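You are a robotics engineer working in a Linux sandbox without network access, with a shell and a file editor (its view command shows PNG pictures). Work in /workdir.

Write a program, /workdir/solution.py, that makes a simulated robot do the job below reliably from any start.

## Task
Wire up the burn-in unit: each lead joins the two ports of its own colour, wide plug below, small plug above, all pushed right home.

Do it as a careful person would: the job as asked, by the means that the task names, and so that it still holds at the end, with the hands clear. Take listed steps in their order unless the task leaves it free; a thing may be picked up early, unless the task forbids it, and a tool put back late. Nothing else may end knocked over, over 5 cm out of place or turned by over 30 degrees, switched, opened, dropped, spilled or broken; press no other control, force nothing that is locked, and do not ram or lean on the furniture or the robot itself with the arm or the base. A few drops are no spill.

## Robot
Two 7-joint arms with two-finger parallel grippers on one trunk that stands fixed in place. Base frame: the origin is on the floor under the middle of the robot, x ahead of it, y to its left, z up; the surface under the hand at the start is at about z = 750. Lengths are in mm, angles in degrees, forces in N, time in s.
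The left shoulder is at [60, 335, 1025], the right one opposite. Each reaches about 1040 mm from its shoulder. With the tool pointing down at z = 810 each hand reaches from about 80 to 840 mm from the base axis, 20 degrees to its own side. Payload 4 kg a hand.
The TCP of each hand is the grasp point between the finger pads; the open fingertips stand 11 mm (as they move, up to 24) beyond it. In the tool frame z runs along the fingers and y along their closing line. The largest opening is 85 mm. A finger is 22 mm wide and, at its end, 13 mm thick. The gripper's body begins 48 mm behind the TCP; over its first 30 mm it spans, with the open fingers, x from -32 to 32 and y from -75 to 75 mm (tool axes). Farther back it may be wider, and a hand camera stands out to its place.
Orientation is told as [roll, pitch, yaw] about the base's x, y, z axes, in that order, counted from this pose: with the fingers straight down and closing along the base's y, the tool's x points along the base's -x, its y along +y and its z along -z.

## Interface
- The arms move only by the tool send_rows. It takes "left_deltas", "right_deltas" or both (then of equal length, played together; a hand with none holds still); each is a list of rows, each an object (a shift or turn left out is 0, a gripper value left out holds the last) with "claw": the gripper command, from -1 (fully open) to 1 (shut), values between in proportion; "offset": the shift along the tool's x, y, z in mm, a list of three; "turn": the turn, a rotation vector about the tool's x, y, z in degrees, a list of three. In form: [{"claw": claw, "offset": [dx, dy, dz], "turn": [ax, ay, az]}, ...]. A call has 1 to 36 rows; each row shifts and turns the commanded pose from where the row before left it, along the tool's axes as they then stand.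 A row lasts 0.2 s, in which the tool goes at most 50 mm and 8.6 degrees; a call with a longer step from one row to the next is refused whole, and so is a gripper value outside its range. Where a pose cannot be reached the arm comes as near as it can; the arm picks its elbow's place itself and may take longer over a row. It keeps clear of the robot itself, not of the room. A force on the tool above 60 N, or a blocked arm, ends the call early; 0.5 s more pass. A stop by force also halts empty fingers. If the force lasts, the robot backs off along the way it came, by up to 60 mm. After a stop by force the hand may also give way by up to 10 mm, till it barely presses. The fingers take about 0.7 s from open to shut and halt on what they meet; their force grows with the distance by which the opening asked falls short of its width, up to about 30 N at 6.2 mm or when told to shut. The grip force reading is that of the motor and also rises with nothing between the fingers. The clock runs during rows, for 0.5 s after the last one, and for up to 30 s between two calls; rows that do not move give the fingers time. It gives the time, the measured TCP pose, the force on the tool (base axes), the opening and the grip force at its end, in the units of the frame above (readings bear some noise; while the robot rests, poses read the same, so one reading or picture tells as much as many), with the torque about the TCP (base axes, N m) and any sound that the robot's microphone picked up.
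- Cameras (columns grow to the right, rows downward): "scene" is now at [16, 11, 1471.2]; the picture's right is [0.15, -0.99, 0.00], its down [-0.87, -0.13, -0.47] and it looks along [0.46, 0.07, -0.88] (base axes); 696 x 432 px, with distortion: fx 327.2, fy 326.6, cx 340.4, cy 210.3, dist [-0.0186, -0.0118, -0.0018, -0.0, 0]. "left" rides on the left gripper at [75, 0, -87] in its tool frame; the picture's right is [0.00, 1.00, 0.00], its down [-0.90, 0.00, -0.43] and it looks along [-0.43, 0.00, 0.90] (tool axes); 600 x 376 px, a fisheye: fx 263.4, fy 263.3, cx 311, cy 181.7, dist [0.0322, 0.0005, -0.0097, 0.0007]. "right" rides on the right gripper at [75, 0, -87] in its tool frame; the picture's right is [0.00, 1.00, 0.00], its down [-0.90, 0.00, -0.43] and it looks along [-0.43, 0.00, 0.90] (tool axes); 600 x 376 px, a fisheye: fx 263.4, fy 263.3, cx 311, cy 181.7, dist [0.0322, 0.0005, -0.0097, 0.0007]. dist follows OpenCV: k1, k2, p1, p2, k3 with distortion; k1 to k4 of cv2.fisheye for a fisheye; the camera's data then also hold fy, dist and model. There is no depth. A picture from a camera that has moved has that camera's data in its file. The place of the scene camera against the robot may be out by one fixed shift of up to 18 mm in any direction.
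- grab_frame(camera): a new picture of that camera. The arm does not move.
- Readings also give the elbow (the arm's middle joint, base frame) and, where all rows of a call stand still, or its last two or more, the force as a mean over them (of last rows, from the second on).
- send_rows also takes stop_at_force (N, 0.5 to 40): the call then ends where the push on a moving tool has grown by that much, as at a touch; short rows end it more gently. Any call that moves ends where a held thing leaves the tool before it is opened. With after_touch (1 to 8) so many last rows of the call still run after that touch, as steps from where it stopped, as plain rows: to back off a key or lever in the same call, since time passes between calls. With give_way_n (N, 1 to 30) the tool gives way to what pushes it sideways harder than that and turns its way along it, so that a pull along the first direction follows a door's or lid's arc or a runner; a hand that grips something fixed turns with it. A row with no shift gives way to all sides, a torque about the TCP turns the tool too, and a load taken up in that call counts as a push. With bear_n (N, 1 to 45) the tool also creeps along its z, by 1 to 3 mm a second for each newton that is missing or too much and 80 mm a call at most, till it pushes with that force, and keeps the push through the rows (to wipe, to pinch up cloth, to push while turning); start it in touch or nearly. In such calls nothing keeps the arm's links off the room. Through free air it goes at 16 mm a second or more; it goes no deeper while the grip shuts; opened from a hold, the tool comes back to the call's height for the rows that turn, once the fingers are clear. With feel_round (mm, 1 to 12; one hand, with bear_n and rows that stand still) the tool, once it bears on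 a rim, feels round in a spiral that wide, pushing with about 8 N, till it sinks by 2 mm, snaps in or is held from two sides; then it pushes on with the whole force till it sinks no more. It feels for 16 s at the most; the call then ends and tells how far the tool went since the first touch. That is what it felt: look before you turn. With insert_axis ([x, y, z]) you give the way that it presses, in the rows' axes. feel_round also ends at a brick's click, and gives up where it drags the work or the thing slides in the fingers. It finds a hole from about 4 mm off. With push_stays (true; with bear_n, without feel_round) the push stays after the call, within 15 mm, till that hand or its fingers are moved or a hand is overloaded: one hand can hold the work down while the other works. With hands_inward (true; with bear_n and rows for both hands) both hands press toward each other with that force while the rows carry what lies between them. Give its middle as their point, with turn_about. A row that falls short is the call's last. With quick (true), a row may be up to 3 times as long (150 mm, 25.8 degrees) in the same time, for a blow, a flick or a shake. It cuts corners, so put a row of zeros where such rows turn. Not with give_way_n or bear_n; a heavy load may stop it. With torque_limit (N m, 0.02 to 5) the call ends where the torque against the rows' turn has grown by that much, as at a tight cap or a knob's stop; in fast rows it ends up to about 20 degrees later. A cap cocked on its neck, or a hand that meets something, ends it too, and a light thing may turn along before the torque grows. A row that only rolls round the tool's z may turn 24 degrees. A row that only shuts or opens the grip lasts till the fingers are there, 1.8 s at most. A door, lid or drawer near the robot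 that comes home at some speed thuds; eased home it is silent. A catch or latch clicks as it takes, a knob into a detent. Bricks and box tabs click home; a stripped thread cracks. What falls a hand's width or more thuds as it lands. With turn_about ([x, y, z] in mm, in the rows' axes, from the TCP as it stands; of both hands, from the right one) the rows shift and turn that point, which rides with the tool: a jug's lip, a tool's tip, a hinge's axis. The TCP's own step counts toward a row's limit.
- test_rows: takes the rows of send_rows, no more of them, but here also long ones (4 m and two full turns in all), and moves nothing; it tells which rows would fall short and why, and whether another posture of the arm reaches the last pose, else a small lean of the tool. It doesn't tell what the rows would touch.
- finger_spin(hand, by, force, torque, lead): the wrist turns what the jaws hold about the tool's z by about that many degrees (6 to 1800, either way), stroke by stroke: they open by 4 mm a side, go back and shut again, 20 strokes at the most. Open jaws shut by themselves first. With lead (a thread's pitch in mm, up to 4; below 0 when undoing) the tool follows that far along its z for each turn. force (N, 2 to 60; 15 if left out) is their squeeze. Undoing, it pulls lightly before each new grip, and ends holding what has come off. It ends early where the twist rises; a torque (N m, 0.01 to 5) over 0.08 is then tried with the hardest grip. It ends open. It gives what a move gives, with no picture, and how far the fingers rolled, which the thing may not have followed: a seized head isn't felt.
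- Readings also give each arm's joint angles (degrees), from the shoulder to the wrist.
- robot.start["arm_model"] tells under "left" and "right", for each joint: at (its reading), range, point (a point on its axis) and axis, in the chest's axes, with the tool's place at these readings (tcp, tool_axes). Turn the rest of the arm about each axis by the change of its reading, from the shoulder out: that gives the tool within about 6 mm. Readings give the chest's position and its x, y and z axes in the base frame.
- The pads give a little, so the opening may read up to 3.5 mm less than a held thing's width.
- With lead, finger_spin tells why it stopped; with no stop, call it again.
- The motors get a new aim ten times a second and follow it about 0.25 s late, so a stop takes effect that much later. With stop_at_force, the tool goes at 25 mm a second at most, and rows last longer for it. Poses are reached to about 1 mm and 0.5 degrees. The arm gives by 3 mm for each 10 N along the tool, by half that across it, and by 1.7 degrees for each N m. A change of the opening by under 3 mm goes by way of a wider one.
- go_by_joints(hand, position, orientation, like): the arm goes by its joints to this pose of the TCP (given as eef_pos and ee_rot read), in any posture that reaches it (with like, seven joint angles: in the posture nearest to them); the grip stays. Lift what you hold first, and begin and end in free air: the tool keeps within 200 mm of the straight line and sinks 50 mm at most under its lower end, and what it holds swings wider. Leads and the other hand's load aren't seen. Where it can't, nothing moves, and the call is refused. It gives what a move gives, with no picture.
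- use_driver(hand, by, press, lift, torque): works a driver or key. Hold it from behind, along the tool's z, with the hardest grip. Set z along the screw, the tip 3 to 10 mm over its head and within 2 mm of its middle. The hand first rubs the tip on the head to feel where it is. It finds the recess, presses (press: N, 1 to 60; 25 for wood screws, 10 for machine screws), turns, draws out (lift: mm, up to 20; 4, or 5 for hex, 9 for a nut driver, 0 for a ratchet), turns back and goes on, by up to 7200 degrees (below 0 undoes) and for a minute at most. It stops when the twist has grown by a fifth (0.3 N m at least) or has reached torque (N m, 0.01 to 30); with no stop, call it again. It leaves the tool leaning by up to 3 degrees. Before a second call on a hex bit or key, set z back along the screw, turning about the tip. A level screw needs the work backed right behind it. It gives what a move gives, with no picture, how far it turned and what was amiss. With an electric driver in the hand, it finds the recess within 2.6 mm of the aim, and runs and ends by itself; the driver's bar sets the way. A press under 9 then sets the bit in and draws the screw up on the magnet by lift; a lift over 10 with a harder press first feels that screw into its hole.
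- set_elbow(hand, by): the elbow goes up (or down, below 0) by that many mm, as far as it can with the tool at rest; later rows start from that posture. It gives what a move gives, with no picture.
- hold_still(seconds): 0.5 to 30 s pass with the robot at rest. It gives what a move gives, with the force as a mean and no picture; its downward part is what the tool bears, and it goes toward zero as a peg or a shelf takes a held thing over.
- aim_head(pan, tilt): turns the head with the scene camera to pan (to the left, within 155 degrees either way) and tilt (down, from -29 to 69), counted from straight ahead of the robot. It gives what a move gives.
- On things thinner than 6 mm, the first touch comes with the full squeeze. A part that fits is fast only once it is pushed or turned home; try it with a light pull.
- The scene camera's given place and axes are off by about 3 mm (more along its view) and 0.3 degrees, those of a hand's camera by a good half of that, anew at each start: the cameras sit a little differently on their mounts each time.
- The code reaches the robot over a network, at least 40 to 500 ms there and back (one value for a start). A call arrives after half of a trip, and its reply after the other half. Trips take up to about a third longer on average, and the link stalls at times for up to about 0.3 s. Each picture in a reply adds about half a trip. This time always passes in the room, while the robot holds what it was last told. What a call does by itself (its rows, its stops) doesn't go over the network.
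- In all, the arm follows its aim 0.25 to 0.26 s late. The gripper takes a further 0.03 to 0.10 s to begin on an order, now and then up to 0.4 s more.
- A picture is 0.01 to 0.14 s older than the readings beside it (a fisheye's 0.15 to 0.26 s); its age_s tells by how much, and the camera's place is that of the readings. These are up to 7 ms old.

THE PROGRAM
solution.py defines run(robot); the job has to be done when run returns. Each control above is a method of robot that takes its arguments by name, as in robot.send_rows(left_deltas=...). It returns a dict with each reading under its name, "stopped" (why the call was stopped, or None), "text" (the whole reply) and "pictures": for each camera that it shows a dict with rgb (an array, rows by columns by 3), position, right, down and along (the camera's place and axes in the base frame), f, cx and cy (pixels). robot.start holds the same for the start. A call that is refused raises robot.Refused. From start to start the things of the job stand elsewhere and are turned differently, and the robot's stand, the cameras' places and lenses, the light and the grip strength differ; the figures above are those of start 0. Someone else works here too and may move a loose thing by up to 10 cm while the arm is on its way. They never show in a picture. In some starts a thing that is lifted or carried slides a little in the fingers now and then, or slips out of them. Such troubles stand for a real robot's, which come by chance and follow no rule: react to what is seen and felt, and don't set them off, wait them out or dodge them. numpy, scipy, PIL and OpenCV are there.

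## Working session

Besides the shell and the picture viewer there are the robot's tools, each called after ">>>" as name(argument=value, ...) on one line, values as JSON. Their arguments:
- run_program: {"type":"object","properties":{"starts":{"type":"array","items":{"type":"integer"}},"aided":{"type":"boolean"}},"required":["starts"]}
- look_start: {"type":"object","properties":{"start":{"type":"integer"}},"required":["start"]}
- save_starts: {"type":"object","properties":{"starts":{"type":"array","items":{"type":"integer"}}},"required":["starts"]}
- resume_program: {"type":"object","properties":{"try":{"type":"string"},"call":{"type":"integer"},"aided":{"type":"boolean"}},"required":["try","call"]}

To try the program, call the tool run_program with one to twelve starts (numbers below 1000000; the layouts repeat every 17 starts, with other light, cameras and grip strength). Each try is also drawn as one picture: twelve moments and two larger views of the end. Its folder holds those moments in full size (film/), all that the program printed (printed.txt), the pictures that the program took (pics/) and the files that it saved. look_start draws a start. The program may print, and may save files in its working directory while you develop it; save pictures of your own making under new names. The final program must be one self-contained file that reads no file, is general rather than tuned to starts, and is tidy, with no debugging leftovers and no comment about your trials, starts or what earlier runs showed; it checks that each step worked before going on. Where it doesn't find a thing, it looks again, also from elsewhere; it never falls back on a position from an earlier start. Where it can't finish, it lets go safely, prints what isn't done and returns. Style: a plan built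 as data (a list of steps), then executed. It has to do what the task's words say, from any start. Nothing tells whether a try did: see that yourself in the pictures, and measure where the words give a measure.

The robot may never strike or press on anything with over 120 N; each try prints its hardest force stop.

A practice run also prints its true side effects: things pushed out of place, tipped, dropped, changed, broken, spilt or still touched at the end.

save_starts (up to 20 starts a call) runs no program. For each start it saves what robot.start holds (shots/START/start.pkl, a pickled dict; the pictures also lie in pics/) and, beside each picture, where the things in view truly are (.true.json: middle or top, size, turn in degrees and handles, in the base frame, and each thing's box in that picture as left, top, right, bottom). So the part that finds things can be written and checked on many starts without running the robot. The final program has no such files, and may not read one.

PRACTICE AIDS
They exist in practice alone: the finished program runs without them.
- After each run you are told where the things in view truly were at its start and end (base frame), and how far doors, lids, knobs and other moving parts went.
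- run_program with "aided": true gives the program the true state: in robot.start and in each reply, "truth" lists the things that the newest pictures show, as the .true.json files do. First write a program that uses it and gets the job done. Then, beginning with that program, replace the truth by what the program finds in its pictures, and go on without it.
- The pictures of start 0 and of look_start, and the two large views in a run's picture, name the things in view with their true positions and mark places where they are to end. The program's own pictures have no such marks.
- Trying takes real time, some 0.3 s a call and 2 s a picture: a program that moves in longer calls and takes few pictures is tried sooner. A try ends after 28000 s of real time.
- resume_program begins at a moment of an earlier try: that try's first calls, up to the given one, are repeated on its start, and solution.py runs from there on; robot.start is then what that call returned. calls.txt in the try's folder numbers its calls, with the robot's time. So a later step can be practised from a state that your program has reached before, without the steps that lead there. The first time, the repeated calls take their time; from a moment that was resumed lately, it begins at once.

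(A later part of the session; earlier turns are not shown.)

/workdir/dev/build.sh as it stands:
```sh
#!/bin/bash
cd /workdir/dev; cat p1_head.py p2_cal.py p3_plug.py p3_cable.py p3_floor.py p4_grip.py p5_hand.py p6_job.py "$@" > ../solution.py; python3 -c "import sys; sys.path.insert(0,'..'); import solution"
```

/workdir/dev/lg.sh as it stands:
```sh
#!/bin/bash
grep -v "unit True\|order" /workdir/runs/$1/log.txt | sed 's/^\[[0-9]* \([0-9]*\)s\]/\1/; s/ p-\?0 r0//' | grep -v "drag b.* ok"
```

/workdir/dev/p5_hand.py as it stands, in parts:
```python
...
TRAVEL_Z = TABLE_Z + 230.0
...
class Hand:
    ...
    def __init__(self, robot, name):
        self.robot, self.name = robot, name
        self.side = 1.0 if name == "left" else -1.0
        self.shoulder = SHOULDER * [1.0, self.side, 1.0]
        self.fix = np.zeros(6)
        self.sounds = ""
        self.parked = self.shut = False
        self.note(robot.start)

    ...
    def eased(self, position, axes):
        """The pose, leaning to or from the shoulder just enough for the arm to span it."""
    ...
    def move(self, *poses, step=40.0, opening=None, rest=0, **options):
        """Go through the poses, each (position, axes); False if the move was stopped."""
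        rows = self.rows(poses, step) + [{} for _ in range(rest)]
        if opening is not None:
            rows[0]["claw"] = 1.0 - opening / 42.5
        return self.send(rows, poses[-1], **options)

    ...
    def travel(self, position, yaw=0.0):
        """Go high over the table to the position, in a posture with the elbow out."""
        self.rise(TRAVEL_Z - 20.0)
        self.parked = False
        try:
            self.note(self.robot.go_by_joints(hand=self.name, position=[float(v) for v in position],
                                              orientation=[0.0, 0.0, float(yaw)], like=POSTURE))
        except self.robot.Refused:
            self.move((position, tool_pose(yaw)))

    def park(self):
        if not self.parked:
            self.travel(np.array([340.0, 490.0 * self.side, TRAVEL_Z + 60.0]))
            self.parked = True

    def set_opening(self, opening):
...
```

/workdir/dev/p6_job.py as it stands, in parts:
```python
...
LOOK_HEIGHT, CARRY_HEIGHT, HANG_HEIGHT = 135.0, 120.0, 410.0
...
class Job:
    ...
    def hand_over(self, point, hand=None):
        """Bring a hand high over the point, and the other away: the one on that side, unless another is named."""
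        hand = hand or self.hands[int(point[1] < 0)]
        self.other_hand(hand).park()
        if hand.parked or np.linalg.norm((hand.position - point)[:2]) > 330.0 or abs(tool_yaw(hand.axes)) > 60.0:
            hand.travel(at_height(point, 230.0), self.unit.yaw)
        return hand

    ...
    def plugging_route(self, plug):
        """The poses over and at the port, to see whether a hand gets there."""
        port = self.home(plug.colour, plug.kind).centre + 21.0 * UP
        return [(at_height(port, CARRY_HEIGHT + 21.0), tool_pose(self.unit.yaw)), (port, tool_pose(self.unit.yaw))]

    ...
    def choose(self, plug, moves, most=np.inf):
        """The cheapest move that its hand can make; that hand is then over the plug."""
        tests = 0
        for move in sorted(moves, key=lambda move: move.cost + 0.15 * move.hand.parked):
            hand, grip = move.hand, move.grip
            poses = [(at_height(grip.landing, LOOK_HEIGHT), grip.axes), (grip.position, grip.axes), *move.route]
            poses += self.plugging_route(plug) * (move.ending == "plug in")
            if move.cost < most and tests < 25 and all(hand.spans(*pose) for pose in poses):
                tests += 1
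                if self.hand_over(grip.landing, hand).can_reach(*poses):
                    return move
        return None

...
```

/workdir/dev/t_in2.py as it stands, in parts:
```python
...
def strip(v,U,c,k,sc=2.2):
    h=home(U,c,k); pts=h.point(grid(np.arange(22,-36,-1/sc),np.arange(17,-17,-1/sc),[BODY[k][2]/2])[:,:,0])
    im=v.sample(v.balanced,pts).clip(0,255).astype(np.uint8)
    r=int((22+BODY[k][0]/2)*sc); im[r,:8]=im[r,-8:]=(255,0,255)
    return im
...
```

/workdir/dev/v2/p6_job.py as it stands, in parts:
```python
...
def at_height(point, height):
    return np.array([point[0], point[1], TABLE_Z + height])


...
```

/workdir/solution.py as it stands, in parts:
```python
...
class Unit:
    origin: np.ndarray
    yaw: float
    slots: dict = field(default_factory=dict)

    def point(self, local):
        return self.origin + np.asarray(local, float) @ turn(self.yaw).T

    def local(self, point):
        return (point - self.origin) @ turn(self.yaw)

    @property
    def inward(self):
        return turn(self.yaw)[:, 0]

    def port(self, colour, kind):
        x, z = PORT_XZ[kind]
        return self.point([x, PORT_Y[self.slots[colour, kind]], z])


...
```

```bash
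cd /workdir; mkdir -p dev/v6; cp dev/p*.py dev/v6/; for s in 77 78 79 80 81 82 83 84 85 86 87 88; do echo "== $s"; grep -v "unit True\|order\| ok w\|seats" runs/031_start$s/log.txt | sed 's/^\[[0-9]* \([0-9]*\)s\]/\1/; s/ p-\?0 r0//' | cut -c1-130; grep "HANDOVER\|STRETCH\|LIFT" runs/031_start$s/log.txt | grep " ok w" | sed 's/^\[[0-9]* \([0-9]*\)s\]/\1/; s/ p-\?0 r0//'| cut -c1-130; done
```

```text
== 77
730     ! r []    (-139,38,26) (1,-0,0)
734 ex13 ora w (-162,40,4) y-3 | r lay b4 sl30 c2.7 >(-135,-315) h80 C2.8 FAIL w-1.0
== 78
337 ex6 whi s (-113,111,6) y15 p0 r3 | l drag b138 c0.0 FAIL w0.2
444     ! l []    (-217,68,24) (1,-0,2)
502 ex9 blu w (-126,-213,4) y-8 | l drag b148 c0.5 FAIL w0.0
1860     ! r []  the force on the tool changed by as much as was asked (hand (-131,35,159) (-1,-2,1)
1863 ex25 whi w (-150,146,4) y1 | r lay b4 sl24 c1.8 >(-210,15) h60 C1.8 FAIL w-1.0
1941     ! r []  the force on the tool changed by as much as was asked (hand (-128,31,157) (-0,-1,0)
1943 ex27 whi w (-150,146,4) y1 | r lay b4 sl30 c1.7 >(-210,15) h60 C1.7 FAIL w-1.0
2001 ex30 whi s (-164,125,3) y6 | l LIFT b26 c0.1 >(-165,180) h-100 C2.2 ok w2.5
== 79
122     ! r []    (-140,-388,24) (0,-0,0)
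369     ! l []    (-188,166,30) (-0,-0,1)
444 ex8 whi s (-108,161,3) y2 | r drag b154 c2.0 FAIL w0.0
== 80
310     ! l []    (-180,-11,24) (0,-0,-0)
1421     ! l []    (34,34,111) (-2,-1,1)
1421     push (0.8,-0.9,-0.1)  w 12.6 (-2,-1,1) 
1427     FEEL (582.2,74.6,865.5) heard: snap w 12.6 (-9,0,-0) 
1692     ! l []    (-26,175,49) (-2,1,0)
1692     push (-0.6,-0.1,-1.4)  w 16.0 (-2,1,0) 
1710     FEEL (519.4,214.5,799.9)  w 16.0 (-7,0,1) unstopped
1715     PUSH FAILED roll 0 w 16.0
1727     ! l []    (-160,222,28) (-0,0,1)
== 81
150     ! r []    (-275,-193,24) (0,1,-0)
337     ! l []    (-223,160,27) (1,-0,2)
338     ! l []    (-223,160,27) (0,0,2)
343     ! l []    (-283,166,27) (-1,-1,2)
== 82
272     ! l []    (-250,257,29) (0,0,2)
307 ex6 bla s (-178,89,3) y4 | r drag b138 z83 c0.0 FAIL w0.1
471     ! r []    (-22,-245,51) (-2,0,1)
471     push (3.0,-0.2,-1.3)  w 16.1 (-2,0,1) 
487     ! r []  the held thing left the tool; the commanded pose is now the (-13,-243,63) (-8,-0,1)
487     FEEL (478.1,-353.4,812.9)  w 0.0 (-8,-0,1) 
491     PUSH FAILED roll 0 w 0.0
1181 ex21 yellow (-291,318,5) nothing
1764     ! r []  the force on the tool changed by as much as was asked (hand (-184,183,156) (0,-1,0)
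1766 ex28 red w (-161,301,4) y9 | r lay b9 sl-18 z4 c2.5 >(-210,-75) h70 C2.5 FAIL w-1.0
1828     ! r []  the force on the tool changed by as much as was asked (hand (-187,187,163) (-1,-0,0)
1830 ex30 red w (-161,301,4) y10 | r lay b9 sl-24 z4 c2.6 >(-210,-75) h70 C2.6 FAIL w-1.0
1892     ! r []  the force on the tool changed by as much as was asked (hand (-197,187,156) (0,-0,-0)
1894 ex32 red w (-161,301,4) y9 | r lay b9 sl-36 z4 c2.6 >(-210,-75) h70 C2.6 FAIL w-1.0
1958     ! r []  the force on the tool changed by as much as was asked (hand (-130,195,163) (3,-3,0)
1960 ex34 red w (-161,301,4) y10 | r lay b4 sl36 c2.7 >(-210,-75) h70 C2.7 FAIL w-1.0
2029 ex36 red w (-161,301,4) y10 | r lay b13 sl-42 z4 c2.9 >(-210,-75) h70 C2.9 FAIL w-1.0
2091     ! r []  the force on the tool changed by as much as was asked (hand (-182,185,158) (-0,-2,-0)
2093 ex38 red w (-161,301,4) y9 | r lay b9 sl-18 z4 c2.9 >(-210,-75) h70 C2.9 FAIL w-1.0
2156     ! r []  the force on the tool changed by as much as was asked (hand (-127,193,158) (1,-2,1)
2158 ex40 red w (-161,301,4) y9 | r lay b4 sl42 c3.0 >(-210,-75) h70 C3.1 FAIL w-1.0
2221     ! r []  the force on the tool changed by as much as was asked (hand (-135,188,157) (0,0,0)
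2223 ex42 red w (-161,301,4) y10 | r lay b4 sl30 z4 c2.9 >(-210,-75) h70 C3.0 FAIL w-1.0
2286     ! r []  the force on the tool changed by as much as was asked (hand (-187,183,159) (-0,-1,1)
2288 ex44 red w (-161,301,4) y10 | r lay b9 sl-24 z4 c3.2 >(-210,-75) h70 C3.2 FAIL w-1.0
2355 ex47 red s (-158,281,3) y5 | l LIFT b-14 sl18 c1.3 >(-210,-0) h-70 C3.3 ok w12.2
== 83
227     ! l []    (-185,309,24) (0,-1,0)
== 84
201     ! r []    (-256,-63,27) (0,-0,2)
202     ! r []    (-256,-63,27) (-1,-0,2)
209 ex3 pur w (-111,-112,4) y-17 | r drag b156 c0.8 FAIL w0.0
1075 ex19 ora s (-152,-301,8) y-106 p5 r90 NO MOVE 1 1.7
1471     ! r []    (-30,-105,53) (-2,-1,1)
1471     push (0.8,-0.6,-0.8)  w 15.9 (-2,-1,1) 
1477     FEEL (521.4,-165.0,808.4) heard: snap w 15.9 (-9,-0,1) 
1878     ! r []    (-25,106,56) (-2,-1,1)
1878     push (0.1,0.6,0.2)  w 16.0 (-2,-1,1) 
1882     FEEL (525.1,45.4,807.6) heard: snap w 16.0 (-11,-2,2) 
1122 ex19 ora s (-152,-301,8) y-106 p5 r90 | r STRETCH b26 c0.0 >(-75,270) h100 C1.3 ok w0.7
1269 ex21 ora s (-100,262,8) y31 p6 r-90 | l HANDOVER b-14 sl6 c0.6 ok w6.7
== 85
113 ex1 gre s (20,-398,3) y15 NO MOVE 0 
277     ! l []    (-73,92,29) (0,0,2)
280 ex6 whi s (-47,99,3) y16 | l drag b26 c0.0 FAIL w-1.0
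1473 ex23 black (-291,52,5) nothing
1837     ! l []    (-157,278,31) (0,-1,1)
1838     ! l []    (-158,279,31) (0,-0,0)
1844 ex28 red w (-154,279,6) y1 p3 r0 | l lay b4 z4 c0.1 >(-195,-60) h60 C0.1 FAIL w0.3
1378 ex21 bla w (-160,306,4) y-12 | l LIFT b28 c0.0 >(-75,285) h-100 C2.2 ok w2.5
== 86
161     ! r []    (-242,-65,24) (1,-0,1)
958 ex15 blu w (-113,-203,9) y-144 p27 r2 NO MOVE 12 1.7
1143     ! r []  the force on the tool changed by as much as was asked (hand (-155,-146,175) (1,-2,1)
1145 ex17 yel w (-160,-30,4) y-2 | r lay b4 sl24 c1.7 >(-195,-210) h60 C1.7 FAIL w-1.0
1205     ! r []  the force on the tool changed by as much as was asked (hand (-150,-149,170) (0,-1,0)
1208 ex19 yel w (-160,-30,4) y-2 | r lay b4 sl30 c1.7 >(-195,-210) h60 C1.7 FAIL w-1.0
1274     ! r []  the force on the tool changed by as much as was asked (hand (-146,-149,166) (1,-1,-0)
1276 ex21 yel w (-160,-30,4) y-2 | r lay b4 sl36 c1.8 >(-195,-210) h60 C1.8 FAIL w-1.0
1337     ! r []  the force on the tool changed by as much as was asked (hand (-194,-155,172) (-2,-2,1)
1340 ex23 yel w (-160,-30,6) y-2 p1 r-0 | r lay b4 sl-30 c2.0 >(-195,-210) h60 C2.0 FAIL w-1.0
1401     ! r []  the force on the tool changed by as much as was asked (hand (-203,-147,172) (-0,-0,-0)
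1403 ex25 yel w (-160,-30,4) y-2 | r lay b4 sl-42 c1.8 >(-195,-210) h60 C1.8 FAIL w-1.0
1817     ! l []    (-25,104,49) (-2,0,1)
1817     push (-0.2,-0.7,-1.6)  w 15.9 (-2,0,1) 
1823     FEEL (524.4,94.3,804.1) heard: snap w 15.9 (-9,0,0) 
998 ex15 blu w (-113,-203,9) y-144 p27 r2 | l STRETCH b-8 z3 c0.1 >(-180,-270) h-130 C0.3 ok w16.0
1471 ex28 yel s (-168,-58,5) y-2 p2 r3 | l LIFT b26 c0.0 >(-75,45) h-110 C2.2 ok w1.9
== 87
565 ex11 red s (-67,284,3) y28 | l drag b130 c1.0 FAIL w0.0
1270     ! l []    (-201,210,27) (0,1,3)
1276 ex20 red s (-67,284,3) y28 | l drag b154 c1.1 FAIL w0.0
1309 ex21 black (-292,92,5) nothing
1733     ! l []    (-177,295,24) (1,0,-0)
1735 ex28 red s (-151,290,3) y-8 | l LIFT b26 c0.1 >(-180,60) h-100 C2.2 ok w2.6
== 88
260     ! l []    (-264,286,24) (0,1,0)
1191 ex21 yellow (-291,318,5) nothing
1206 ex22 yellow (-273,-396,5) nothing
1225 ex23 yel s (82,-400,7) y180 p1 r3 NO MOVE 0 
1406 ex25 black (-291,52,5) nothing
916 ex16 ora s (-153,-303,8) y-109 p4 r-90 | l HANDOVER b-14 c0.6 ok w6.9
```

View /workdir/runs/031_start82/film.png

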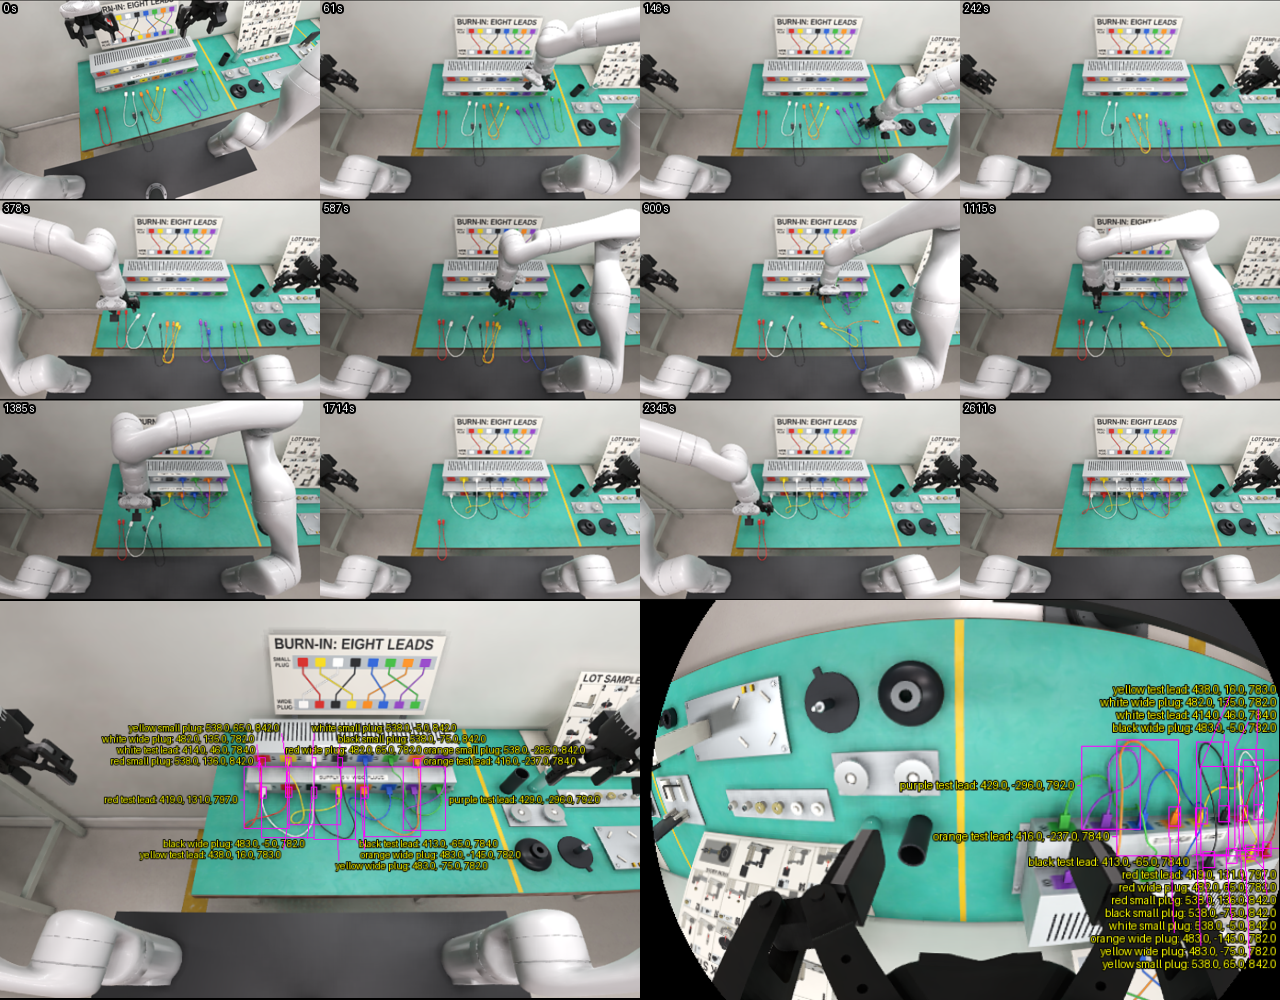

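```bash
cd /workdir; awk '$2>=1745 && $2<=1770' runs/031_start82/moves.txt | cut -c1-200; echo; awk '$2>=1122 && $2<=1147' runs/031_start86/moves.txt | cut -c1-200; echo;  awk '$2>=1840 && $2<=1865' runs/031_start78/moves.txt | cut -c1-200; grep -n "" runs/031_start82/calls.txt | sed -n 880,890p | cut -c1-300
```

```text
837 1748 r (340.1,-489.9,1040.1) ypr (-0.2,0.0,0.2) miss - F (-0.3,-0.7,0.1) w 85.2  
838 1752 l (329.9,170.3,979.9) ypr (0.3,0.3,0.1) miss - F (0.1,-0.1,0.1) w 85.3  
839 1754 l (375.2,207.8,885.3) ypr (0.3,-0.2,0.0) miss (0.1,-0.8,0.3) F (0.5,-0.2,-0.9) w 85.3  
841 1755 l (374.8,131.4,886.2) ypr (0.3,-0.2,0.0) miss (-0.6,-1.2,1.2) F (0.1,-0.7,-0.1) w 85.3  
843 1757 l (314.9,171.8,884.3) ypr (0.4,-0.3,0.0) miss (-0.3,1.4,-0.7) F (-0.5,0.2,-0.1) w 85.3  
846 1762 r (306.5,71.0,908.8) ypr (7.7,-0.5,1.8) miss (4.7,-114.9,23.8) F (0.7,-9.8,3.7) w 22.7  
847 1764 r (305.9,72.8,905.5) ypr (7.6,-0.5,2.7) miss (4.1,-113.1,115.8) F (0.4,-0.7,0.4) w 22.7 stopped in row 3 (right hand): the force on the tool changed 
848 1765 r (306.0,72.7,905.5) ypr (7.6,-0.5,2.5) miss (0.1,-0.1,0.0) F (0.2,-0.2,0.4) w 22.7  
849 1766 r (306.9,71.3,931.0) ypr (7.6,-0.6,2.5) miss (1.0,-0.3,0.5) F (0.5,0.1,-0.3) w 22.7  
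850 1768 l (353.3,212.2,971.1) ypr (0.2,0.0,-1.4) miss (-0.8,7.6,-3.9) F (-0.5,0.4,1.0) w 85.3  
852 1769 l (354.5,157.0,968.6) ypr (0.6,0.3,-0.8) miss (-0.1,82.4,-6.4) F (-0.5,12.9,-2.8) w 82.6  

511 1124 r (340.1,-490.3,1040.2) ypr (0.0,0.2,0.1) miss - F (-0.4,-0.6,0.1) w 85.1  
512 1130 l (370.2,-66.7,979.6) ypr (-0.4,0.2,-0.1) miss - F (0.3,0.6,-0.2) w 85.1  
513 1132 l (415.8,-28.3,886.7) ypr (0.0,-0.3,0.1) miss (0.4,0.4,1.7) F (0.5,-0.1,-0.8) w 85.1  
515 1134 l (415.9,-103.3,885.0) ypr (0.0,-0.1,0.1) miss (0.7,1.4,0.0) F (0.3,-0.8,-0.1) w 85.1  
517 1136 l (354.6,-65.9,884.0) ypr (0.0,-0.1,0.0) miss (-0.7,0.7,-1.0) F (-0.4,0.2,-0.1) w 85.1  
520 1141 r (382.7,-156.7,927.4) ypr (-1.9,0.2,0.6) miss (-16.8,-116.0,42.4) F (-0.2,-5.5,2.1) w 23.3  
521 1143 r (384.1,-155.7,925.2) ypr (-2.0,0.3,0.9) miss (-15.4,-115.0,138.2) F (0.6,-1.8,0.8) w 23.3 stopped in row 3 (right hand): the force on the tool changed 
522 1144 r (383.2,-156.8,925.6) ypr (-2.0,0.0,0.2) miss (-0.9,-1.1,0.4) F (1.1,-1.8,0.9) w 23.3  
523 1145 r (383.9,-156.6,948.3) ypr (-1.6,0.0,0.0) miss (0.3,-0.3,-2.1) F (2.2,-3.2,-1.2) w 22.7  
524 1147 l (353.1,-58.4,950.6) ypr (0.0,-0.5,-1.0) miss (-1.8,7.8,-9.4) F (-4.5,9.8,-8.2) w 85.1  

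812 1844 l (324.6,64.3,980.6) ypr (0.1,-0.1,0.0) miss - F (-0.3,-0.1,-0.8) w 85.2  
813 1846 l (368.0,100.3,885.5) ypr (-0.4,0.2,0.2) miss (-2.1,-2.2,0.5) F (0.7,0.0,-0.5) w 85.2  
815 1848 l (370.8,25.6,882.9) ypr (0.1,0.2,0.0) miss (0.8,-0.9,-2.1) F (0.4,-0.6,-0.1) w 85.2  
817 1850 l (310.8,65.2,883.8) ypr (0.0,0.0,0.0) miss (0.7,0.6,-1.2) F (-0.6,0.6,-0.0) w 85.2  
820 1856 r (358.3,-28.3,913.0) ypr (0.6,0.4,0.2) miss (-1.7,-115.3,28.0) F (-0.2,-2.1,0.2) w 22.7  
821 1860 r (359.1,-24.0,908.6) ypr (0.6,0.2,0.6) miss (-0.9,-111.0,121.6) F (-0.6,-1.5,1.3) w 22.7 stopped in row 4 (right hand): the force on the tool changed 
822 1862 r (359.9,-24.2,909.3) ypr (0.8,0.1,0.4) miss (0.8,-0.2,0.7) F (-0.2,-1.6,0.5) w 22.7  
823 1863 r (358.6,-23.1,933.7) ypr (0.7,0.1,0.3) miss (-0.9,1.2,-0.2) F (-0.6,-0.5,-0.3) w 22.7  
824 1865 l (355.2,260.5,968.8) ypr (0.1,0.1,-0.7) miss (-0.1,5.0,-6.2) F (-0.3,1.1,0.3) w 85.2  
880:880 1812.5 s go_by_joints
881:881 1816.0 s go_by_joints
882:882 1817.6 s send_rows
883:883 1817.7 s grab_frame
884:884 1819.2 s send_rows
885:885 1819.3 s grab_frame
886:886 1820.8 s send_rows
887:887 1820.9 s grab_frame
888:888 1822.5 s test_rows
889:889 1826.3 s send_rows
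890:890 1828.5 s send_rows
```

```bash
cd /workdir; for s in 77 78 79 80 81 82 83 84 85 86 87 88; do echo "== $s"; grep "seats\|PRESS" runs/031_start$s/log.txt | sed 's/^\[[0-9]* \([0-9]*\)s\] seats//' | tr '\n' ' '; echo; done; ls runs/031_start82 runs/031_start82/film | head -30; cat runs/031_start82/printed.txt
```

```text
== 77
 pur-w(0.2) gre-w(-0.2) ora-s(-1.5) pur-s(0.2)  ora-w(0.8) blu-w(0.2) blu-s(-0.2) gre-s(0.0)  bla-w(0.5) yel-w(0.5) whi-s(-0.2) bla-s(0.0)  whi-w(0.2) red-w(0.2) red-s(0.5) yel-s(-1.2) 
== 78
 pur-w(0.8) gre-w(0.2) ora-s(0.0) pur-s(0.0)  ora-w(0.8) blu-w(0.0) blu-s(0.0) gre-s(-0.2)  bla-w(0.2) yel-w(0.5) whi-s(-1.2) bla-s(-0.2)  whi-w(0.8) red-w(0.5) red-s(0.2) yel-s(-1.0) 
== 79
 pur-w(1.0) gre-w(1.0) ora-s(0.8) pur-s(0.5)  ora-w(1.2) blu-w(0.8) blu-s(1.0) gre-s(1.0)  bla-w(0.5) yel-w(0.5) whi-s(-1.2) bla-s(0.0)  whi-w(-0.2) red-w(0.2) red-s(-0.5) yel-s(-1.0) 
== 80
 pur-w(0.2) gre-w(0.0) ora-s(0.5) pur-s(0.5)  ora-w(0.2) blu-w(0.2) blu-s(0.0) gre-s(0.0)  bla-w(0.8) yel-w(1.0) whi-s(-0.5) bla-s(0.0)  whi-w(0.5) red-w(0.2) red-s(0.0) yel-s(-1.2) 
== 81
 pur-w(0.2) gre-w(0.0) ora-s(0.0) pur-s(0.0)  ora-w(0.2) blu-w(-0.2) blu-s(-0.2) gre-s(-0.8)  bla-w(1.0) yel-w(0.5) whi-s(-0.8) bla-s(0.5)  whi-w(0.2) red-w(0.0) red-s(-0.5) yel-s(-1.5) 
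== 82
 pur-w(0.8) gre-w(0.2) ora-s(0.2) pur-s(0.2)  ora-w(0.5) blu-w(0.0) blu-s(-0.2) gre-s(-0.2)  bla-w(-0.2) yel-w(-0.2) whi-s(-1.5) bla-s(-0.8)  whi-w(0.2) red-w(0.0) red-s(-0.5) yel-s(-1.5) 
== 83
 pur-w(0.0) gre-w(0.2) ora-s(-1.0) pur-s(0.0)  ora-w(0.8) blu-w(1.0) blu-s(0.8) gre-s(0.8)  bla-w(0.5) yel-w(0.5) whi-s(-0.8) bla-s(-0.2)  whi-w(0.8) red-w(0.8) red-s(0.0) yel-s(-0.8) 
== 84
 pur-w(0.2) gre-w(0.2) ora-s(0.0) pur-s(0.2)  ora-w(0.5) blu-w(0.2) blu-s(-0.2) gre-s(-0.5)  bla-w(0.8) yel-w(0.8) whi-s(-1.0) bla-s(0.0)  whi-w(0.2) red-w(0.2) red-s(-0.2) yel-s(-1.5) 
== 85
 pur-w(0.0) gre-w(0.2) ora-s(0.2) pur-s(0.2)  ora-w(0.0) blu-w(-0.8) blu-s(-0.8) gre-s(-0.5)  bla-w(0.5) yel-w(0.2) whi-s(-1.2) bla-s(-0.5)  whi-w(0.5) red-w(0.2) red-s(0.0) yel-s(-1.5) 
== 86
 pur-w(0.8) gre-w(0.8) ora-s(0.0) pur-s(-0.2)  ora-w(1.0) blu-w(0.0) blu-s(0.5) gre-s(0.2)  bla-w(0.5) yel-w(0.5) whi-s(-1.2) bla-s(-0.5)  whi-w(0.8) red-w(0.5) red-s(0.0) yel-s(-1.2) 
== 87
 pur-w(0.0) gre-w(-0.2) ora-s(-1.2) pur-s(0.5)  ora-w(0.8) blu-w(0.0) blu-s(0.5) gre-s(0.5)  bla-w(0.2) yel-w(0.5) whi-s(-1.2) bla-s(0.0)  whi-w(0.8) red-w(0.2) red-s(0.5) yel-s(-1.2) 
== 88
 pur-w(0.0) gre-w(0.0) ora-s(0.5) pur-s(0.2)  ora-w(1.2) blu-w(1.2) blu-s(0.8) gre-s(0.8)  bla-w(0.8) yel-w(0.8) whi-s(-0.8) bla-s(0.5)  whi-w(0.2) red-w(0.5) red-s(-0.2) yel-s(-1.5) 
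runs/031_start82:
calls.txt
ck1332_0.pkl
ck1332_1.pkl
ck1336_0.pkl
ck1336_1.pkl
ck1340_0.pkl
ck1340_1.pkl
ck1347_0.pkl
ck1347_1.pkl
ex01.pkl
ex02.pkl
ex03.pkl
ex04.pkl
ex05.pkl
ex06.pkl
ex07.pkl
ex08.pkl
ex09.pkl
ex10.pkl
ex11.pkl
ex12.pkl
ex13.pkl
ex14.pkl
ex15.pkl
ex16.pkl
ex17.pkl
ex18.pkl
ex19.pkl
ex20.pkl
All leads are plugged in.
```

```bash
cd /workdir; cat > dev/t_anom.py <<'EOF'
import sys,re,glob,numpy as np
for d in sorted(glob.glob('/workdir/runs/%s_*'%sys.argv[1])):
    out=[];prev=None;big=0
    for l in open(d+'/moves.txt'):
        m=re.match(r'(\d+) (\d+) (\w) \((.*?)\) ypr \((.*?)\) miss (-|\(.*?\)) F \((.*?)\) w (\S+) (.*)',l)
        F=np.linalg.norm(eval('('+m[7]+')')); miss=0 if m[6]=='-' else np.linalg.norm(eval(m[6])); st=m[9].strip()
        big=max(big,F)
        if (miss>9 and not st.startswith('stop')) or (F>4.5 and 'snap' not in st and 'FEEL' not in st) or ('heard' in st and 'snap' not in st):
            out.append(l.strip()[:150])
    print('==',d[-12:],len(out),'maxF %.0f'%big)
    for l in out[:int(sys.argv[2]) if len(sys.argv)>2 else 6]: print('   ',l)
EOF
python3 dev/t_anom.py 031 6
```

```text
== /031_start77 1 maxF 4
    635 1237 l (431.7,-282.3,884.5) ypr (-0.3,-0.2,-0.2) miss (-1.2,23.8,-0.5) F (0.6,-0.4,-0.4) w 85.1
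== /031_start78 6 maxF 6
    66 142 r (255.4,-345.2,777.5) ypr (-2.3,7.8,0.0) miss (-0.5,-0.2,-0.3) F (-0.5,0.0,5.1) w 2.2
    266 495 l (223.7,-237.1,776.8) ypr (-30.6,-0.4,-0.2) miss (0.7,-0.2,2.4) F (0.8,1.1,5.2) w 10.6
    267 496 l (223.7,-237.1,776.8) ypr (-30.7,-0.4,-0.2) miss (0.7,-0.2,2.4) F (-0.5,0.9,4.9) w 10.6
    268 498 l (224.7,-236.1,776.9) ypr (-30.6,-0.6,-0.1) miss (1.7,0.8,2.5) F (0.7,2.6,5.8) w 0.0
    820 1856 r (358.3,-28.3,913.0) ypr (0.6,0.4,0.2) miss (-1.7,-115.3,28.0) F (-0.2,-2.1,0.2) w 22.7
    861 1938 r (361.3,-28.8,917.9) ypr (0.5,0.2,0.5) miss (-4.9,-115.7,32.9) F (-0.5,-3.7,2.2) w 22.8
== /031_start79 4 maxF 7
    239 437 r (229.1,245.2,776.9) ypr (2.0,0.4,0.0) miss (0.4,0.8,2.5) F (0.6,-0.2,5.0) w 10.9
    240 438 r (229.1,245.2,776.9) ypr (2.0,0.3,-0.1) miss (0.4,0.8,2.5) F (-0.0,-0.9,4.8) w 10.9
    241 439 r (228.9,242.4,776.5) ypr (1.8,0.2,-0.4) miss (0.2,-2.0,2.1) F (0.2,-4.0,6.0) w 0.0
    342 650 l (291.5,245.4,774.2) ypr (0.6,0.2,0.0) miss (0.0,0.1,-0.2) F (0.9,-0.2,5.3) w 9.8
== /031_start80 1 maxF 9
    801 1710 l (519.4,214.5,799.9) ypr (-1.0,-2.0,1.6) miss - F (-7.3,0.1,1.0) w 16.0
== /031_start81 1 maxF 5
    211 339 l (315.7,201.3,776.9) ypr (-0.7,-0.2,0.3) miss (-0.5,1.5,-0.3) F (0.1,2.5,4.1) w 2.4
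== /031_start82 40 maxF 23
    113 194 l (177.6,-256.4,797.2) ypr (4.5,0.2,0.3) miss (-0.0,0.2,-87.8) F (0.0,0.0,-0.1) w 13.7
    114 195 l (177.6,-256.3,797.1) ypr (4.5,0.2,0.3) miss (0.0,0.1,-162.9) F (-0.8,0.2,-0.3) w 13.7
    280 487 r (478.1,-353.4,812.9) ypr (0.4,1.7,-1.8) miss - F (-7.8,-0.3,1.0) w 0.0 stopped in row 2 (right hand): the held thing left the tool;
    689 1396 r (293.4,56.9,776.8) ypr (24.9,0.1,-0.4) miss (0.7,-0.0,1.8) F (0.1,-0.5,4.8) w 23.4
    690 1397 r (294.3,55.1,777.1) ypr (24.8,-0.2,-0.4) miss (1.6,-1.8,2.1) F (1.1,-2.5,6.0) w 16.2
    846 1762 r (306.5,71.0,908.8) ypr (7.7,-0.5,1.8) miss (4.7,-114.9,23.8) F (0.7,-9.8,3.7) w 22.7
== /031_start83 0 maxF 5
== /031_start84 0 maxF 11
== /031_start85 3 maxF 5
    419 812 l (272.3,335.7,778.6) ypr (-12.9,24.1,0.1) miss (0.2,-0.7,1.8) F (0.3,-0.5,4.5) w 16.0
    420 812 l (272.2,335.7,778.6) ypr (-13.0,24.1,0.1) miss (0.1,-0.7,1.8) F (0.2,-0.4,4.7) w 16.0
    860 1840 l (332.1,368.7,781.5) ypr (1.5,-0.1,0.2) miss (0.0,0.0,0.8) F (-0.5,1.0,4.8) w 0.3
== /031_start86 15 maxF 14
    520 1141 r (382.7,-156.7,927.4) ypr (-1.9,0.2,0.6) miss (-16.8,-116.0,42.4) F (-0.2,-5.5,2.1) w 23.3
    524 1147 l (353.1,-58.4,950.6) ypr (0.0,-0.5,-1.0) miss (-1.8,7.8,-9.4) F (-4.5,9.8,-8.2) w 85.1
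    559 1202 r (389.6,-157.4,925.5) ypr (-1.2,0.1,0.6) miss (-15.9,-116.2,40.5) F (0.0,-3.1,1.8) w 23.2
    563 1209 l (356.7,-59.9,953.1) ypr (-0.2,-0.2,-1.0) miss (1.0,6.5,-6.9) F (-2.6,8.5,-5.5) w 85.1
    597 1266 r (392.3,-161.5,924.8) ypr (-1.6,0.4,0.3) miss (-19.3,-120.2,39.8) F (-0.7,-1.6,0.7) w 22.7
    599 1269 r (392.9,-158.8,921.8) ypr (-1.5,0.4,0.9) miss (-18.7,-117.5,134.8) F (0.7,-3.1,1.8) w 22.7
== /031_start87 5 maxF 6
    317 527 l (322.0,144.6,776.2) ypr (8.0,0.0,0.8) miss (0.3,1.6,1.8) F (0.2,3.1,4.9) w 2.4
    336 558 l (361.5,161.5,776.3) ypr (27.7,0.3,-0.4) miss (0.8,0.3,1.9) F (-0.7,-1.2,4.7) w 9.8
    337 559 l (361.5,161.6,776.2) ypr (27.7,0.3,-0.5) miss (0.8,0.4,1.8) F (-0.8,-0.5,4.9) w 9.8
    632 1271 l (339.4,149.1,776.7) ypr (24.5,-0.2,0.1) miss (-0.4,-0.5,2.3) F (0.1,0.4,6.2) w 16.9
    633 1272 l (339.7,148.8,776.9) ypr (24.4,-0.3,-0.1) miss (-0.1,-0.8,2.5) F (0.1,-0.8,5.4) w 0.0
== /031_start88 2 maxF 4
    412 708 r (509.2,224.5,896.9) ypr (0.5,-0.3,0.1) miss (-6.1,-1.7,11.9) F (0.1,-0.7,-0.4) w 85.2
    630 1204 l (364.1,-319.0,884.0) ypr (0.2,-0.2,-0.2) miss (0.7,25.3,-1.0) F (0.3,0.1,0.0) w 85.0
```

```bash
cd /workdir; awk '$2>=165 && $2<=215' runs/031_start82/moves.txt | cut -c1-170; sed -n 112,120p runs/031_start82/calls.txt; echo; awk '$2>=440 && $2<=500' runs/031_start82/moves.txt | cut -c1-170; dev/lg.sh 031_start82 | sed -n 1,14p | cut -c1-130; awk '$2>=1675 && $2<=1730' runs/031_start80/moves.txt | cut -c1-170;
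```

```text
97 165 r (340.8,-287.2,933.8) ypr (0.2,0.1,-0.1) miss (-0.8,-0.8,-1.2) F (-0.3,0.4,0.0) w 85.0  
99 167 r (341.7,-287.1,961.0) ypr (0.2,0.0,-0.1) miss (0.5,-0.3,1.0) F (-0.1,-0.4,-0.1) w 85.0  
100 170 r (339.8,-490.4,1040.3) ypr (-0.1,0.0,0.2) miss - F (0.2,0.4,0.1) w 85.0  
101 177 l (265.8,-310.8,979.4) ypr (0.4,0.2,0.1) miss - F (0.3,-0.4,0.1) w 85.2  
103 179 l (265.8,-309.9,885.4) ypr (22.3,-0.1,-0.3) miss (0.3,0.9,0.4) F (-0.1,-0.3,-0.7) w 15.7  
104 180 l (265.3,-311.6,796.4) ypr (22.3,-0.2,-0.2) miss (-0.2,-0.8,0.0) F (0.8,-0.1,0.1) w 15.7  
105 181 l (265.5,-310.5,786.6) ypr (22.3,-0.2,-0.2) miss (0.0,0.3,0.2) F (-0.3,0.2,0.8) w 15.7  
106 183 l (266.0,-309.8,774.9) ypr (22.8,0.3,0.1) miss (0.5,1.0,0.5) F (-0.2,-0.3,0.2) w 15.7  
107 184 l (265.8,-311.1,774.4) ypr (22.2,-0.2,-0.1) miss (0.3,-0.3,0.0) F (0.1,-0.2,1.6) w 15.7  
108 185 l (265.7,-311.0,774.7) ypr (22.2,-0.2,-0.1) miss (0.1,-0.1,0.3) F (-0.0,0.4,1.0) w 3.0  
109 190 l (177.9,-255.8,789.2) ypr (4.5,0.2,0.2) miss (-0.3,0.2,0.7) F (0.6,-0.6,-0.4) w 3.0  
110 191 l (177.6,-256.8,776.9) ypr (4.5,0.3,0.3) miss (-0.4,-0.9,0.3) F (0.4,0.3,0.6) w 3.0  
111 192 l (177.2,-256.8,777.0) ypr (4.5,0.2,0.3) miss (-0.6,-0.4,0.3) F (0.1,0.1,0.1) w 13.7  
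112 194 l (177.6,-256.4,796.3) ypr (4.5,0.2,0.2) miss (-0.0,0.3,-5.6) F (0.4,-0.1,-0.3) w 13.7  
113 194 l (177.6,-256.4,797.2) ypr (4.5,0.2,0.3) miss (-0.0,0.2,-87.8) F (0.0,0.0,-0.1) w 13.7  
114 195 l (177.6,-256.3,797.1) ypr (4.5,0.2,0.3) miss (0.0,0.1,-162.9) F (-0.8,0.2,-0.3) w 13.7  
115 203 l (340.4,489.6,1039.8) ypr (0.1,0.0,-0.3) miss - F (-0.1,-0.5,-0.1) w 13.7  
116 207 r (355.3,-185.2,979.9) ypr (0.4,0.2,-0.1) miss - F (-0.2,-0.4,0.3) w 85.0  
117 208 r (355.3,-185.6,975.7) ypr (-0.1,-0.3,0.0) miss (-0.2,-0.2,0.7) F (0.4,0.4,-0.1) w 85.0  
119 211 r (355.4,-55.7,975.4) ypr (0.3,0.0,0.2) miss (0.4,-0.3,0.4) F (-0.0,0.7,-0.3) w 85.0  
121 215 r (436.7,-69.3,935.1) ypr (0.3,0.0,0.2) miss (0.5,0.3,0.1) F (0.4,0.0,-0.0) w 85.0  
112 193.5 s send_rows
113 194.3 s send_rows
114 195.1 s send_rows
115 203.4 s go_by_joints
116 206.9 s go_by_joints
117 208.1 s send_rows
118 208.2 s grab_frame
119 210.7 s send_rows
120 210.8 s grab_frame

273 446 r (321.2,-373.5,1158.7) ypr (-13.3,-0.3,-0.1) miss - F (-0.1,0.7,0.1) w 16.1  
274 454 r (453.0,-80.4,1122.0) ypr (-46.3,-0.3,0.0) miss - F (-0.4,-0.1,0.3) w 16.1  
275 461 r (415.1,-387.1,888.7) ypr (-90.1,-0.2,0.0) miss (-1.2,0.1,-2.3) F (0.7,-0.6,0.5) w 16.1  
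276 464 r (452.4,-355.7,889.2) ypr (-0.1,-0.3,0.0) miss (0.5,-0.7,-1.1) F (0.7,0.7,-0.2) w 16.1  
277 467 r (459.1,-354.4,801.9) ypr (0.3,-0.1,-0.1) miss (-0.8,0.6,-0.3) F (-0.8,-0.4,-0.6) w 16.1  
278 468 r (460.2,-355.6,802.0) ypr (0.3,-0.1,-0.1) miss (0.3,-0.6,-0.2) F (0.0,-0.7,0.5) w 16.1  
279 471 r (468.9,-355.1,800.9) ypr (0.6,1.6,0.4) miss (-31.0,-0.2,-1.3) F (-1.9,0.3,0.9) w 16.1 stopped in row 12 (right hand): the force on the tool change 
280 487 r (478.1,-353.4,812.9) ypr (0.4,1.7,-1.8) miss - F (-7.8,-0.3,1.0) w 0.0 stopped in row 2 (right hand): the held thing left the tool; 
281 489 r (458.4,-354.6,813.0) ypr (0.4,1.7,-1.9) miss (0.3,-1.1,0.1) F (-0.7,-0.9,1.1) w 0.0  
282 491 r (458.5,-354.5,891.3) ypr (0.2,-0.1,0.0) miss (0.1,0.1,1.0) F (0.5,0.3,-0.7) w 0.0  
283 492 r (458.6,-354.4,891.0) ypr (0.2,-0.1,0.0) miss (0.2,0.2,0.2) F (0.1,0.1,0.2) w 10.9  
284 493 r (459.0,-354.2,915.7) ypr (0.2,-0.1,0.0) miss (0.5,0.3,-0.2) F (0.1,-0.1,0.2) w 10.9  
285 495 r (356.9,-443.9,976.0) ypr (0.1,0.0,0.0) miss (0.4,1.5,1.0) F (-0.6,-0.5,1.0) w 85.0  
287 497 r (354.8,-317.7,974.1) ypr (0.1,0.0,0.0) miss (-1.2,-2.3,-0.9) F (0.2,0.4,0.2) w 85.0  
289 499 r (353.1,-185.9,973.2) ypr (0.1,0.0,0.0) miss (-2.4,-0.5,-1.8) F (0.2,0.8,-0.0) w 85.0  
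272     ! l []    (-250,257,29) (0,0,2)
307 ex6 bla s (-178,89,3) y4 | r drag b138 z83 c0.0 FAIL w0.1
438 ex9 gre w (-178,-297,4) y-11 | r lay b4 c0.0 >(-75,45) h-90 C0.0 ok w16.1
471     ! r []    (-22,-245,51) (-2,0,1)
471     push (3.0,-0.2,-1.3)  w 16.1 (-2,0,1) 
487     ! r []  the held thing left the tool; the commanded pose is now the (-13,-243,63) (-8,-0,1)
487     FEEL (478.1,-353.4,812.9)  w 0.0 (-8,-0,1) 
491     PUSH FAILED roll 0 w 0.0
542 ex11 gre w (-17,-244,30) y-1 p-2 r2 sc0.50 | r lay b4 z27 c0.0 >(-90,-15) h-80 C0.1 ok w15.9
598 ex12 gre s (-113,3,3) y124 | r plug b4 c0.3 ok w12.5
672 ex13 pur w (-163,-123,4) y-4 | r lay b4 sl24 c1.6 >(-75,90) h-90 C1.6 ok w15.9
759 ex15 pur s (-101,107,3) y95 | r plug b4 c0.0 ok w12.3
839 ex16 ora w (-170,51,6) y-7 p1 r1 | r lay b4 sl-12 c0.5 >(-150,-300) h70 C0.5 ok w15.9
931 ex17 ora s (-159,-312,3) y-94 | r plug b4 c0.0 ok w12.3
795 1678 l (465.5,256.5,916.5) ypr (65.7,0.1,-0.2) miss - F (0.9,0.3,0.4) w 16.0  
796 1681 l (488.9,288.1,886.2) ypr (60.0,0.1,-0.3) miss (-1.6,-0.8,-4.8) F (-0.1,0.2,0.1) w 16.0  
797 1683 l (499.5,249.3,887.8) ypr (-0.1,-2.3,-0.1) miss (-0.7,-0.8,-2.0) F (-0.2,-0.9,-0.1) w 16.0  
798 1689 l (507.3,215.1,799.7) ypr (0.0,-2.3,-0.1) miss (-1.0,-0.0,-1.1) F (0.3,-0.3,0.0) w 16.0  
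799 1690 l (508.2,214.8,800.9) ypr (0.0,-2.3,-0.1) miss (-0.1,-0.3,0.1) F (1.1,-1.2,0.4) w 16.0  
800 1692 l (513.7,215.1,799.4) ypr (-0.1,-1.7,0.4) miss (-34.6,-0.1,-1.4) F (-2.0,1.0,0.2) w 16.0 stopped in row 12 (left hand): the force on the tool changed 
801 1710 l (519.4,214.5,799.9) ypr (-1.0,-2.0,1.6) miss - F (-7.3,0.1,1.0) w 16.0  
802 1711 l (503.8,217.2,798.8) ypr (-0.6,-2.5,1.6) miss (4.4,2.7,-1.1) F (0.2,-0.1,0.4) w 16.0  
803 1715 l (505.6,218.6,889.1) ypr (0.5,-2.6,0.1) miss (1.8,1.4,-0.7) F (-0.7,0.1,0.5) w 16.0  
804 1722 l (379.2,261.9,869.9) ypr (-7.4,-0.1,0.0) miss (0.7,0.2,-0.1) F (-0.2,-0.2,0.0) w 16.0  
805 1727 l (379.6,261.6,777.7) ypr (-7.4,0.0,0.0) miss (0.8,-0.2,1.2) F (-0.4,0.5,0.6) w 16.0 stopped in row 24 (left hand): the force on the tool changed 
806 1728 l (379.5,261.6,777.6) ypr (-7.9,0.0,0.0) miss (-0.1,0.0,-0.1) F (0.1,-0.0,0.4) w 27.3  
807 1729 l (378.9,261.6,802.5) ypr (-7.9,-0.1,0.1) miss (-0.7,0.0,-0.2) F (0.1,-0.6,0.2) w 27.3  
```

```bash
cd /workdir; cat > dev/ed.py <<'EOF'
def edit(p,*pairs):
    s=open(p).read()
    for a,b in pairs:
        assert s.count(a)==1,(p,a,s.count(a))
        s=s.replace(a,b)
    open(p,'w').write(s)
EOF
python3 - <<'EOF'
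import sys; sys.path.insert(0,'/workdir/dev')
from ed import edit
edit('dev/p5_hand.py',
("        self.parked = self.shut = False\n","        self.shut = False\n"),
("        self.fix = np.zeros(6)\n","        self.berth = np.array([340.0, 490.0 * self.side, TRAVEL_Z + 60.0])\n        self.fix = np.zeros(6)\n"),
("        self.parked = False\n        try:","        try:"),
("""    def park(self):
        if not self.parked:
            self.travel(np.array([340.0, 490.0 * self.side, TRAVEL_Z + 60.0]))
            self.parked = True
""","""    @property
    def parked(self):
        return np.linalg.norm(self.position - self.berth) < 20.0

    def park(self):
        if not self.parked:
            self.travel(self.berth)
"""))
edit('dev/p6_job.py',
("""            poses += self.plugging_route(plug) * (move.ending == "plug in")
""","""            if move.ending == "plug in":
                poses += self.plugging_route(plug)
            elif move.ending == "put down":
                poses.append(hand.eased(at_height(poses[-1][0], LOOK_HEIGHT), poses[-1][1]))
"""),
("""        hand, grip = move.hand, move.grip
        self.tried[plug.colour].append(grip.landing)
""","""        hand, grip = self.hand_over(move.grip.landing, move.hand), move.grip
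        self.tried[plug.colour].append(grip.landing)
"""))
EOF
dev/build.sh p9_debug.py; rm /tmp/log.txt; python3 dev/t_smoke.py | tail -7; grep -n "parked" solution.py; grep -h "^[0-9]* [0-9]* . .* miss - " runs/031_*/moves.txt | awk '{print $4}' | grep "4[89][0-9]\.[0-9],10[0-9][0-9]" | tr -d '()' | awk -F, '{d=sqrt(($1-340)^2+(($2<0?-$2:$2)-490)^2+($3-1040)^2); if(d<60&&d>m)m=d} END{print m}'
```

```text
[0 0s] NOT FOUND green wide
[0 0s] ex2 gre s (-115,57,3) y98 p-0 r0 | r lay b4 c0.0 >(-195,-300) h60 C1.1 ok w16.0
[0 0s]     UNPLUG green wide True back in w16.0
[0 0s] ex3 gre s (-115,57,3) y98 p-0 r0 | l drag b138 c0.0 ok w16.0
[0 0s] ex5 gre s (-115,57,3) y98 p-0 r0 | r plug b4 sl-6 c0.3 ok w12.3
[0 0s] order ['green', 'purple', 'orange', 'blue', 'yellow', 'black', 'white', 'red'] row ['green', 'blue', 'purple', 'yellow', 'orange', 'white', 'black', 'red']

964:    def parked(self):
968:        if not self.parked:
1050:        if hand.parked or np.linalg.norm((hand.position - point)[:2]) > 330.0 or abs(tool_yaw(hand.axes)) > 60.0:
1110:        return [self.view_from(station) for station in (STATIONS if self.hands[0].parked else STATIONS[::-1])]
1328:        for move in sorted(moves, key=lambda move: move.cost + 0.15 * move.hand.parked):
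1.09545
```

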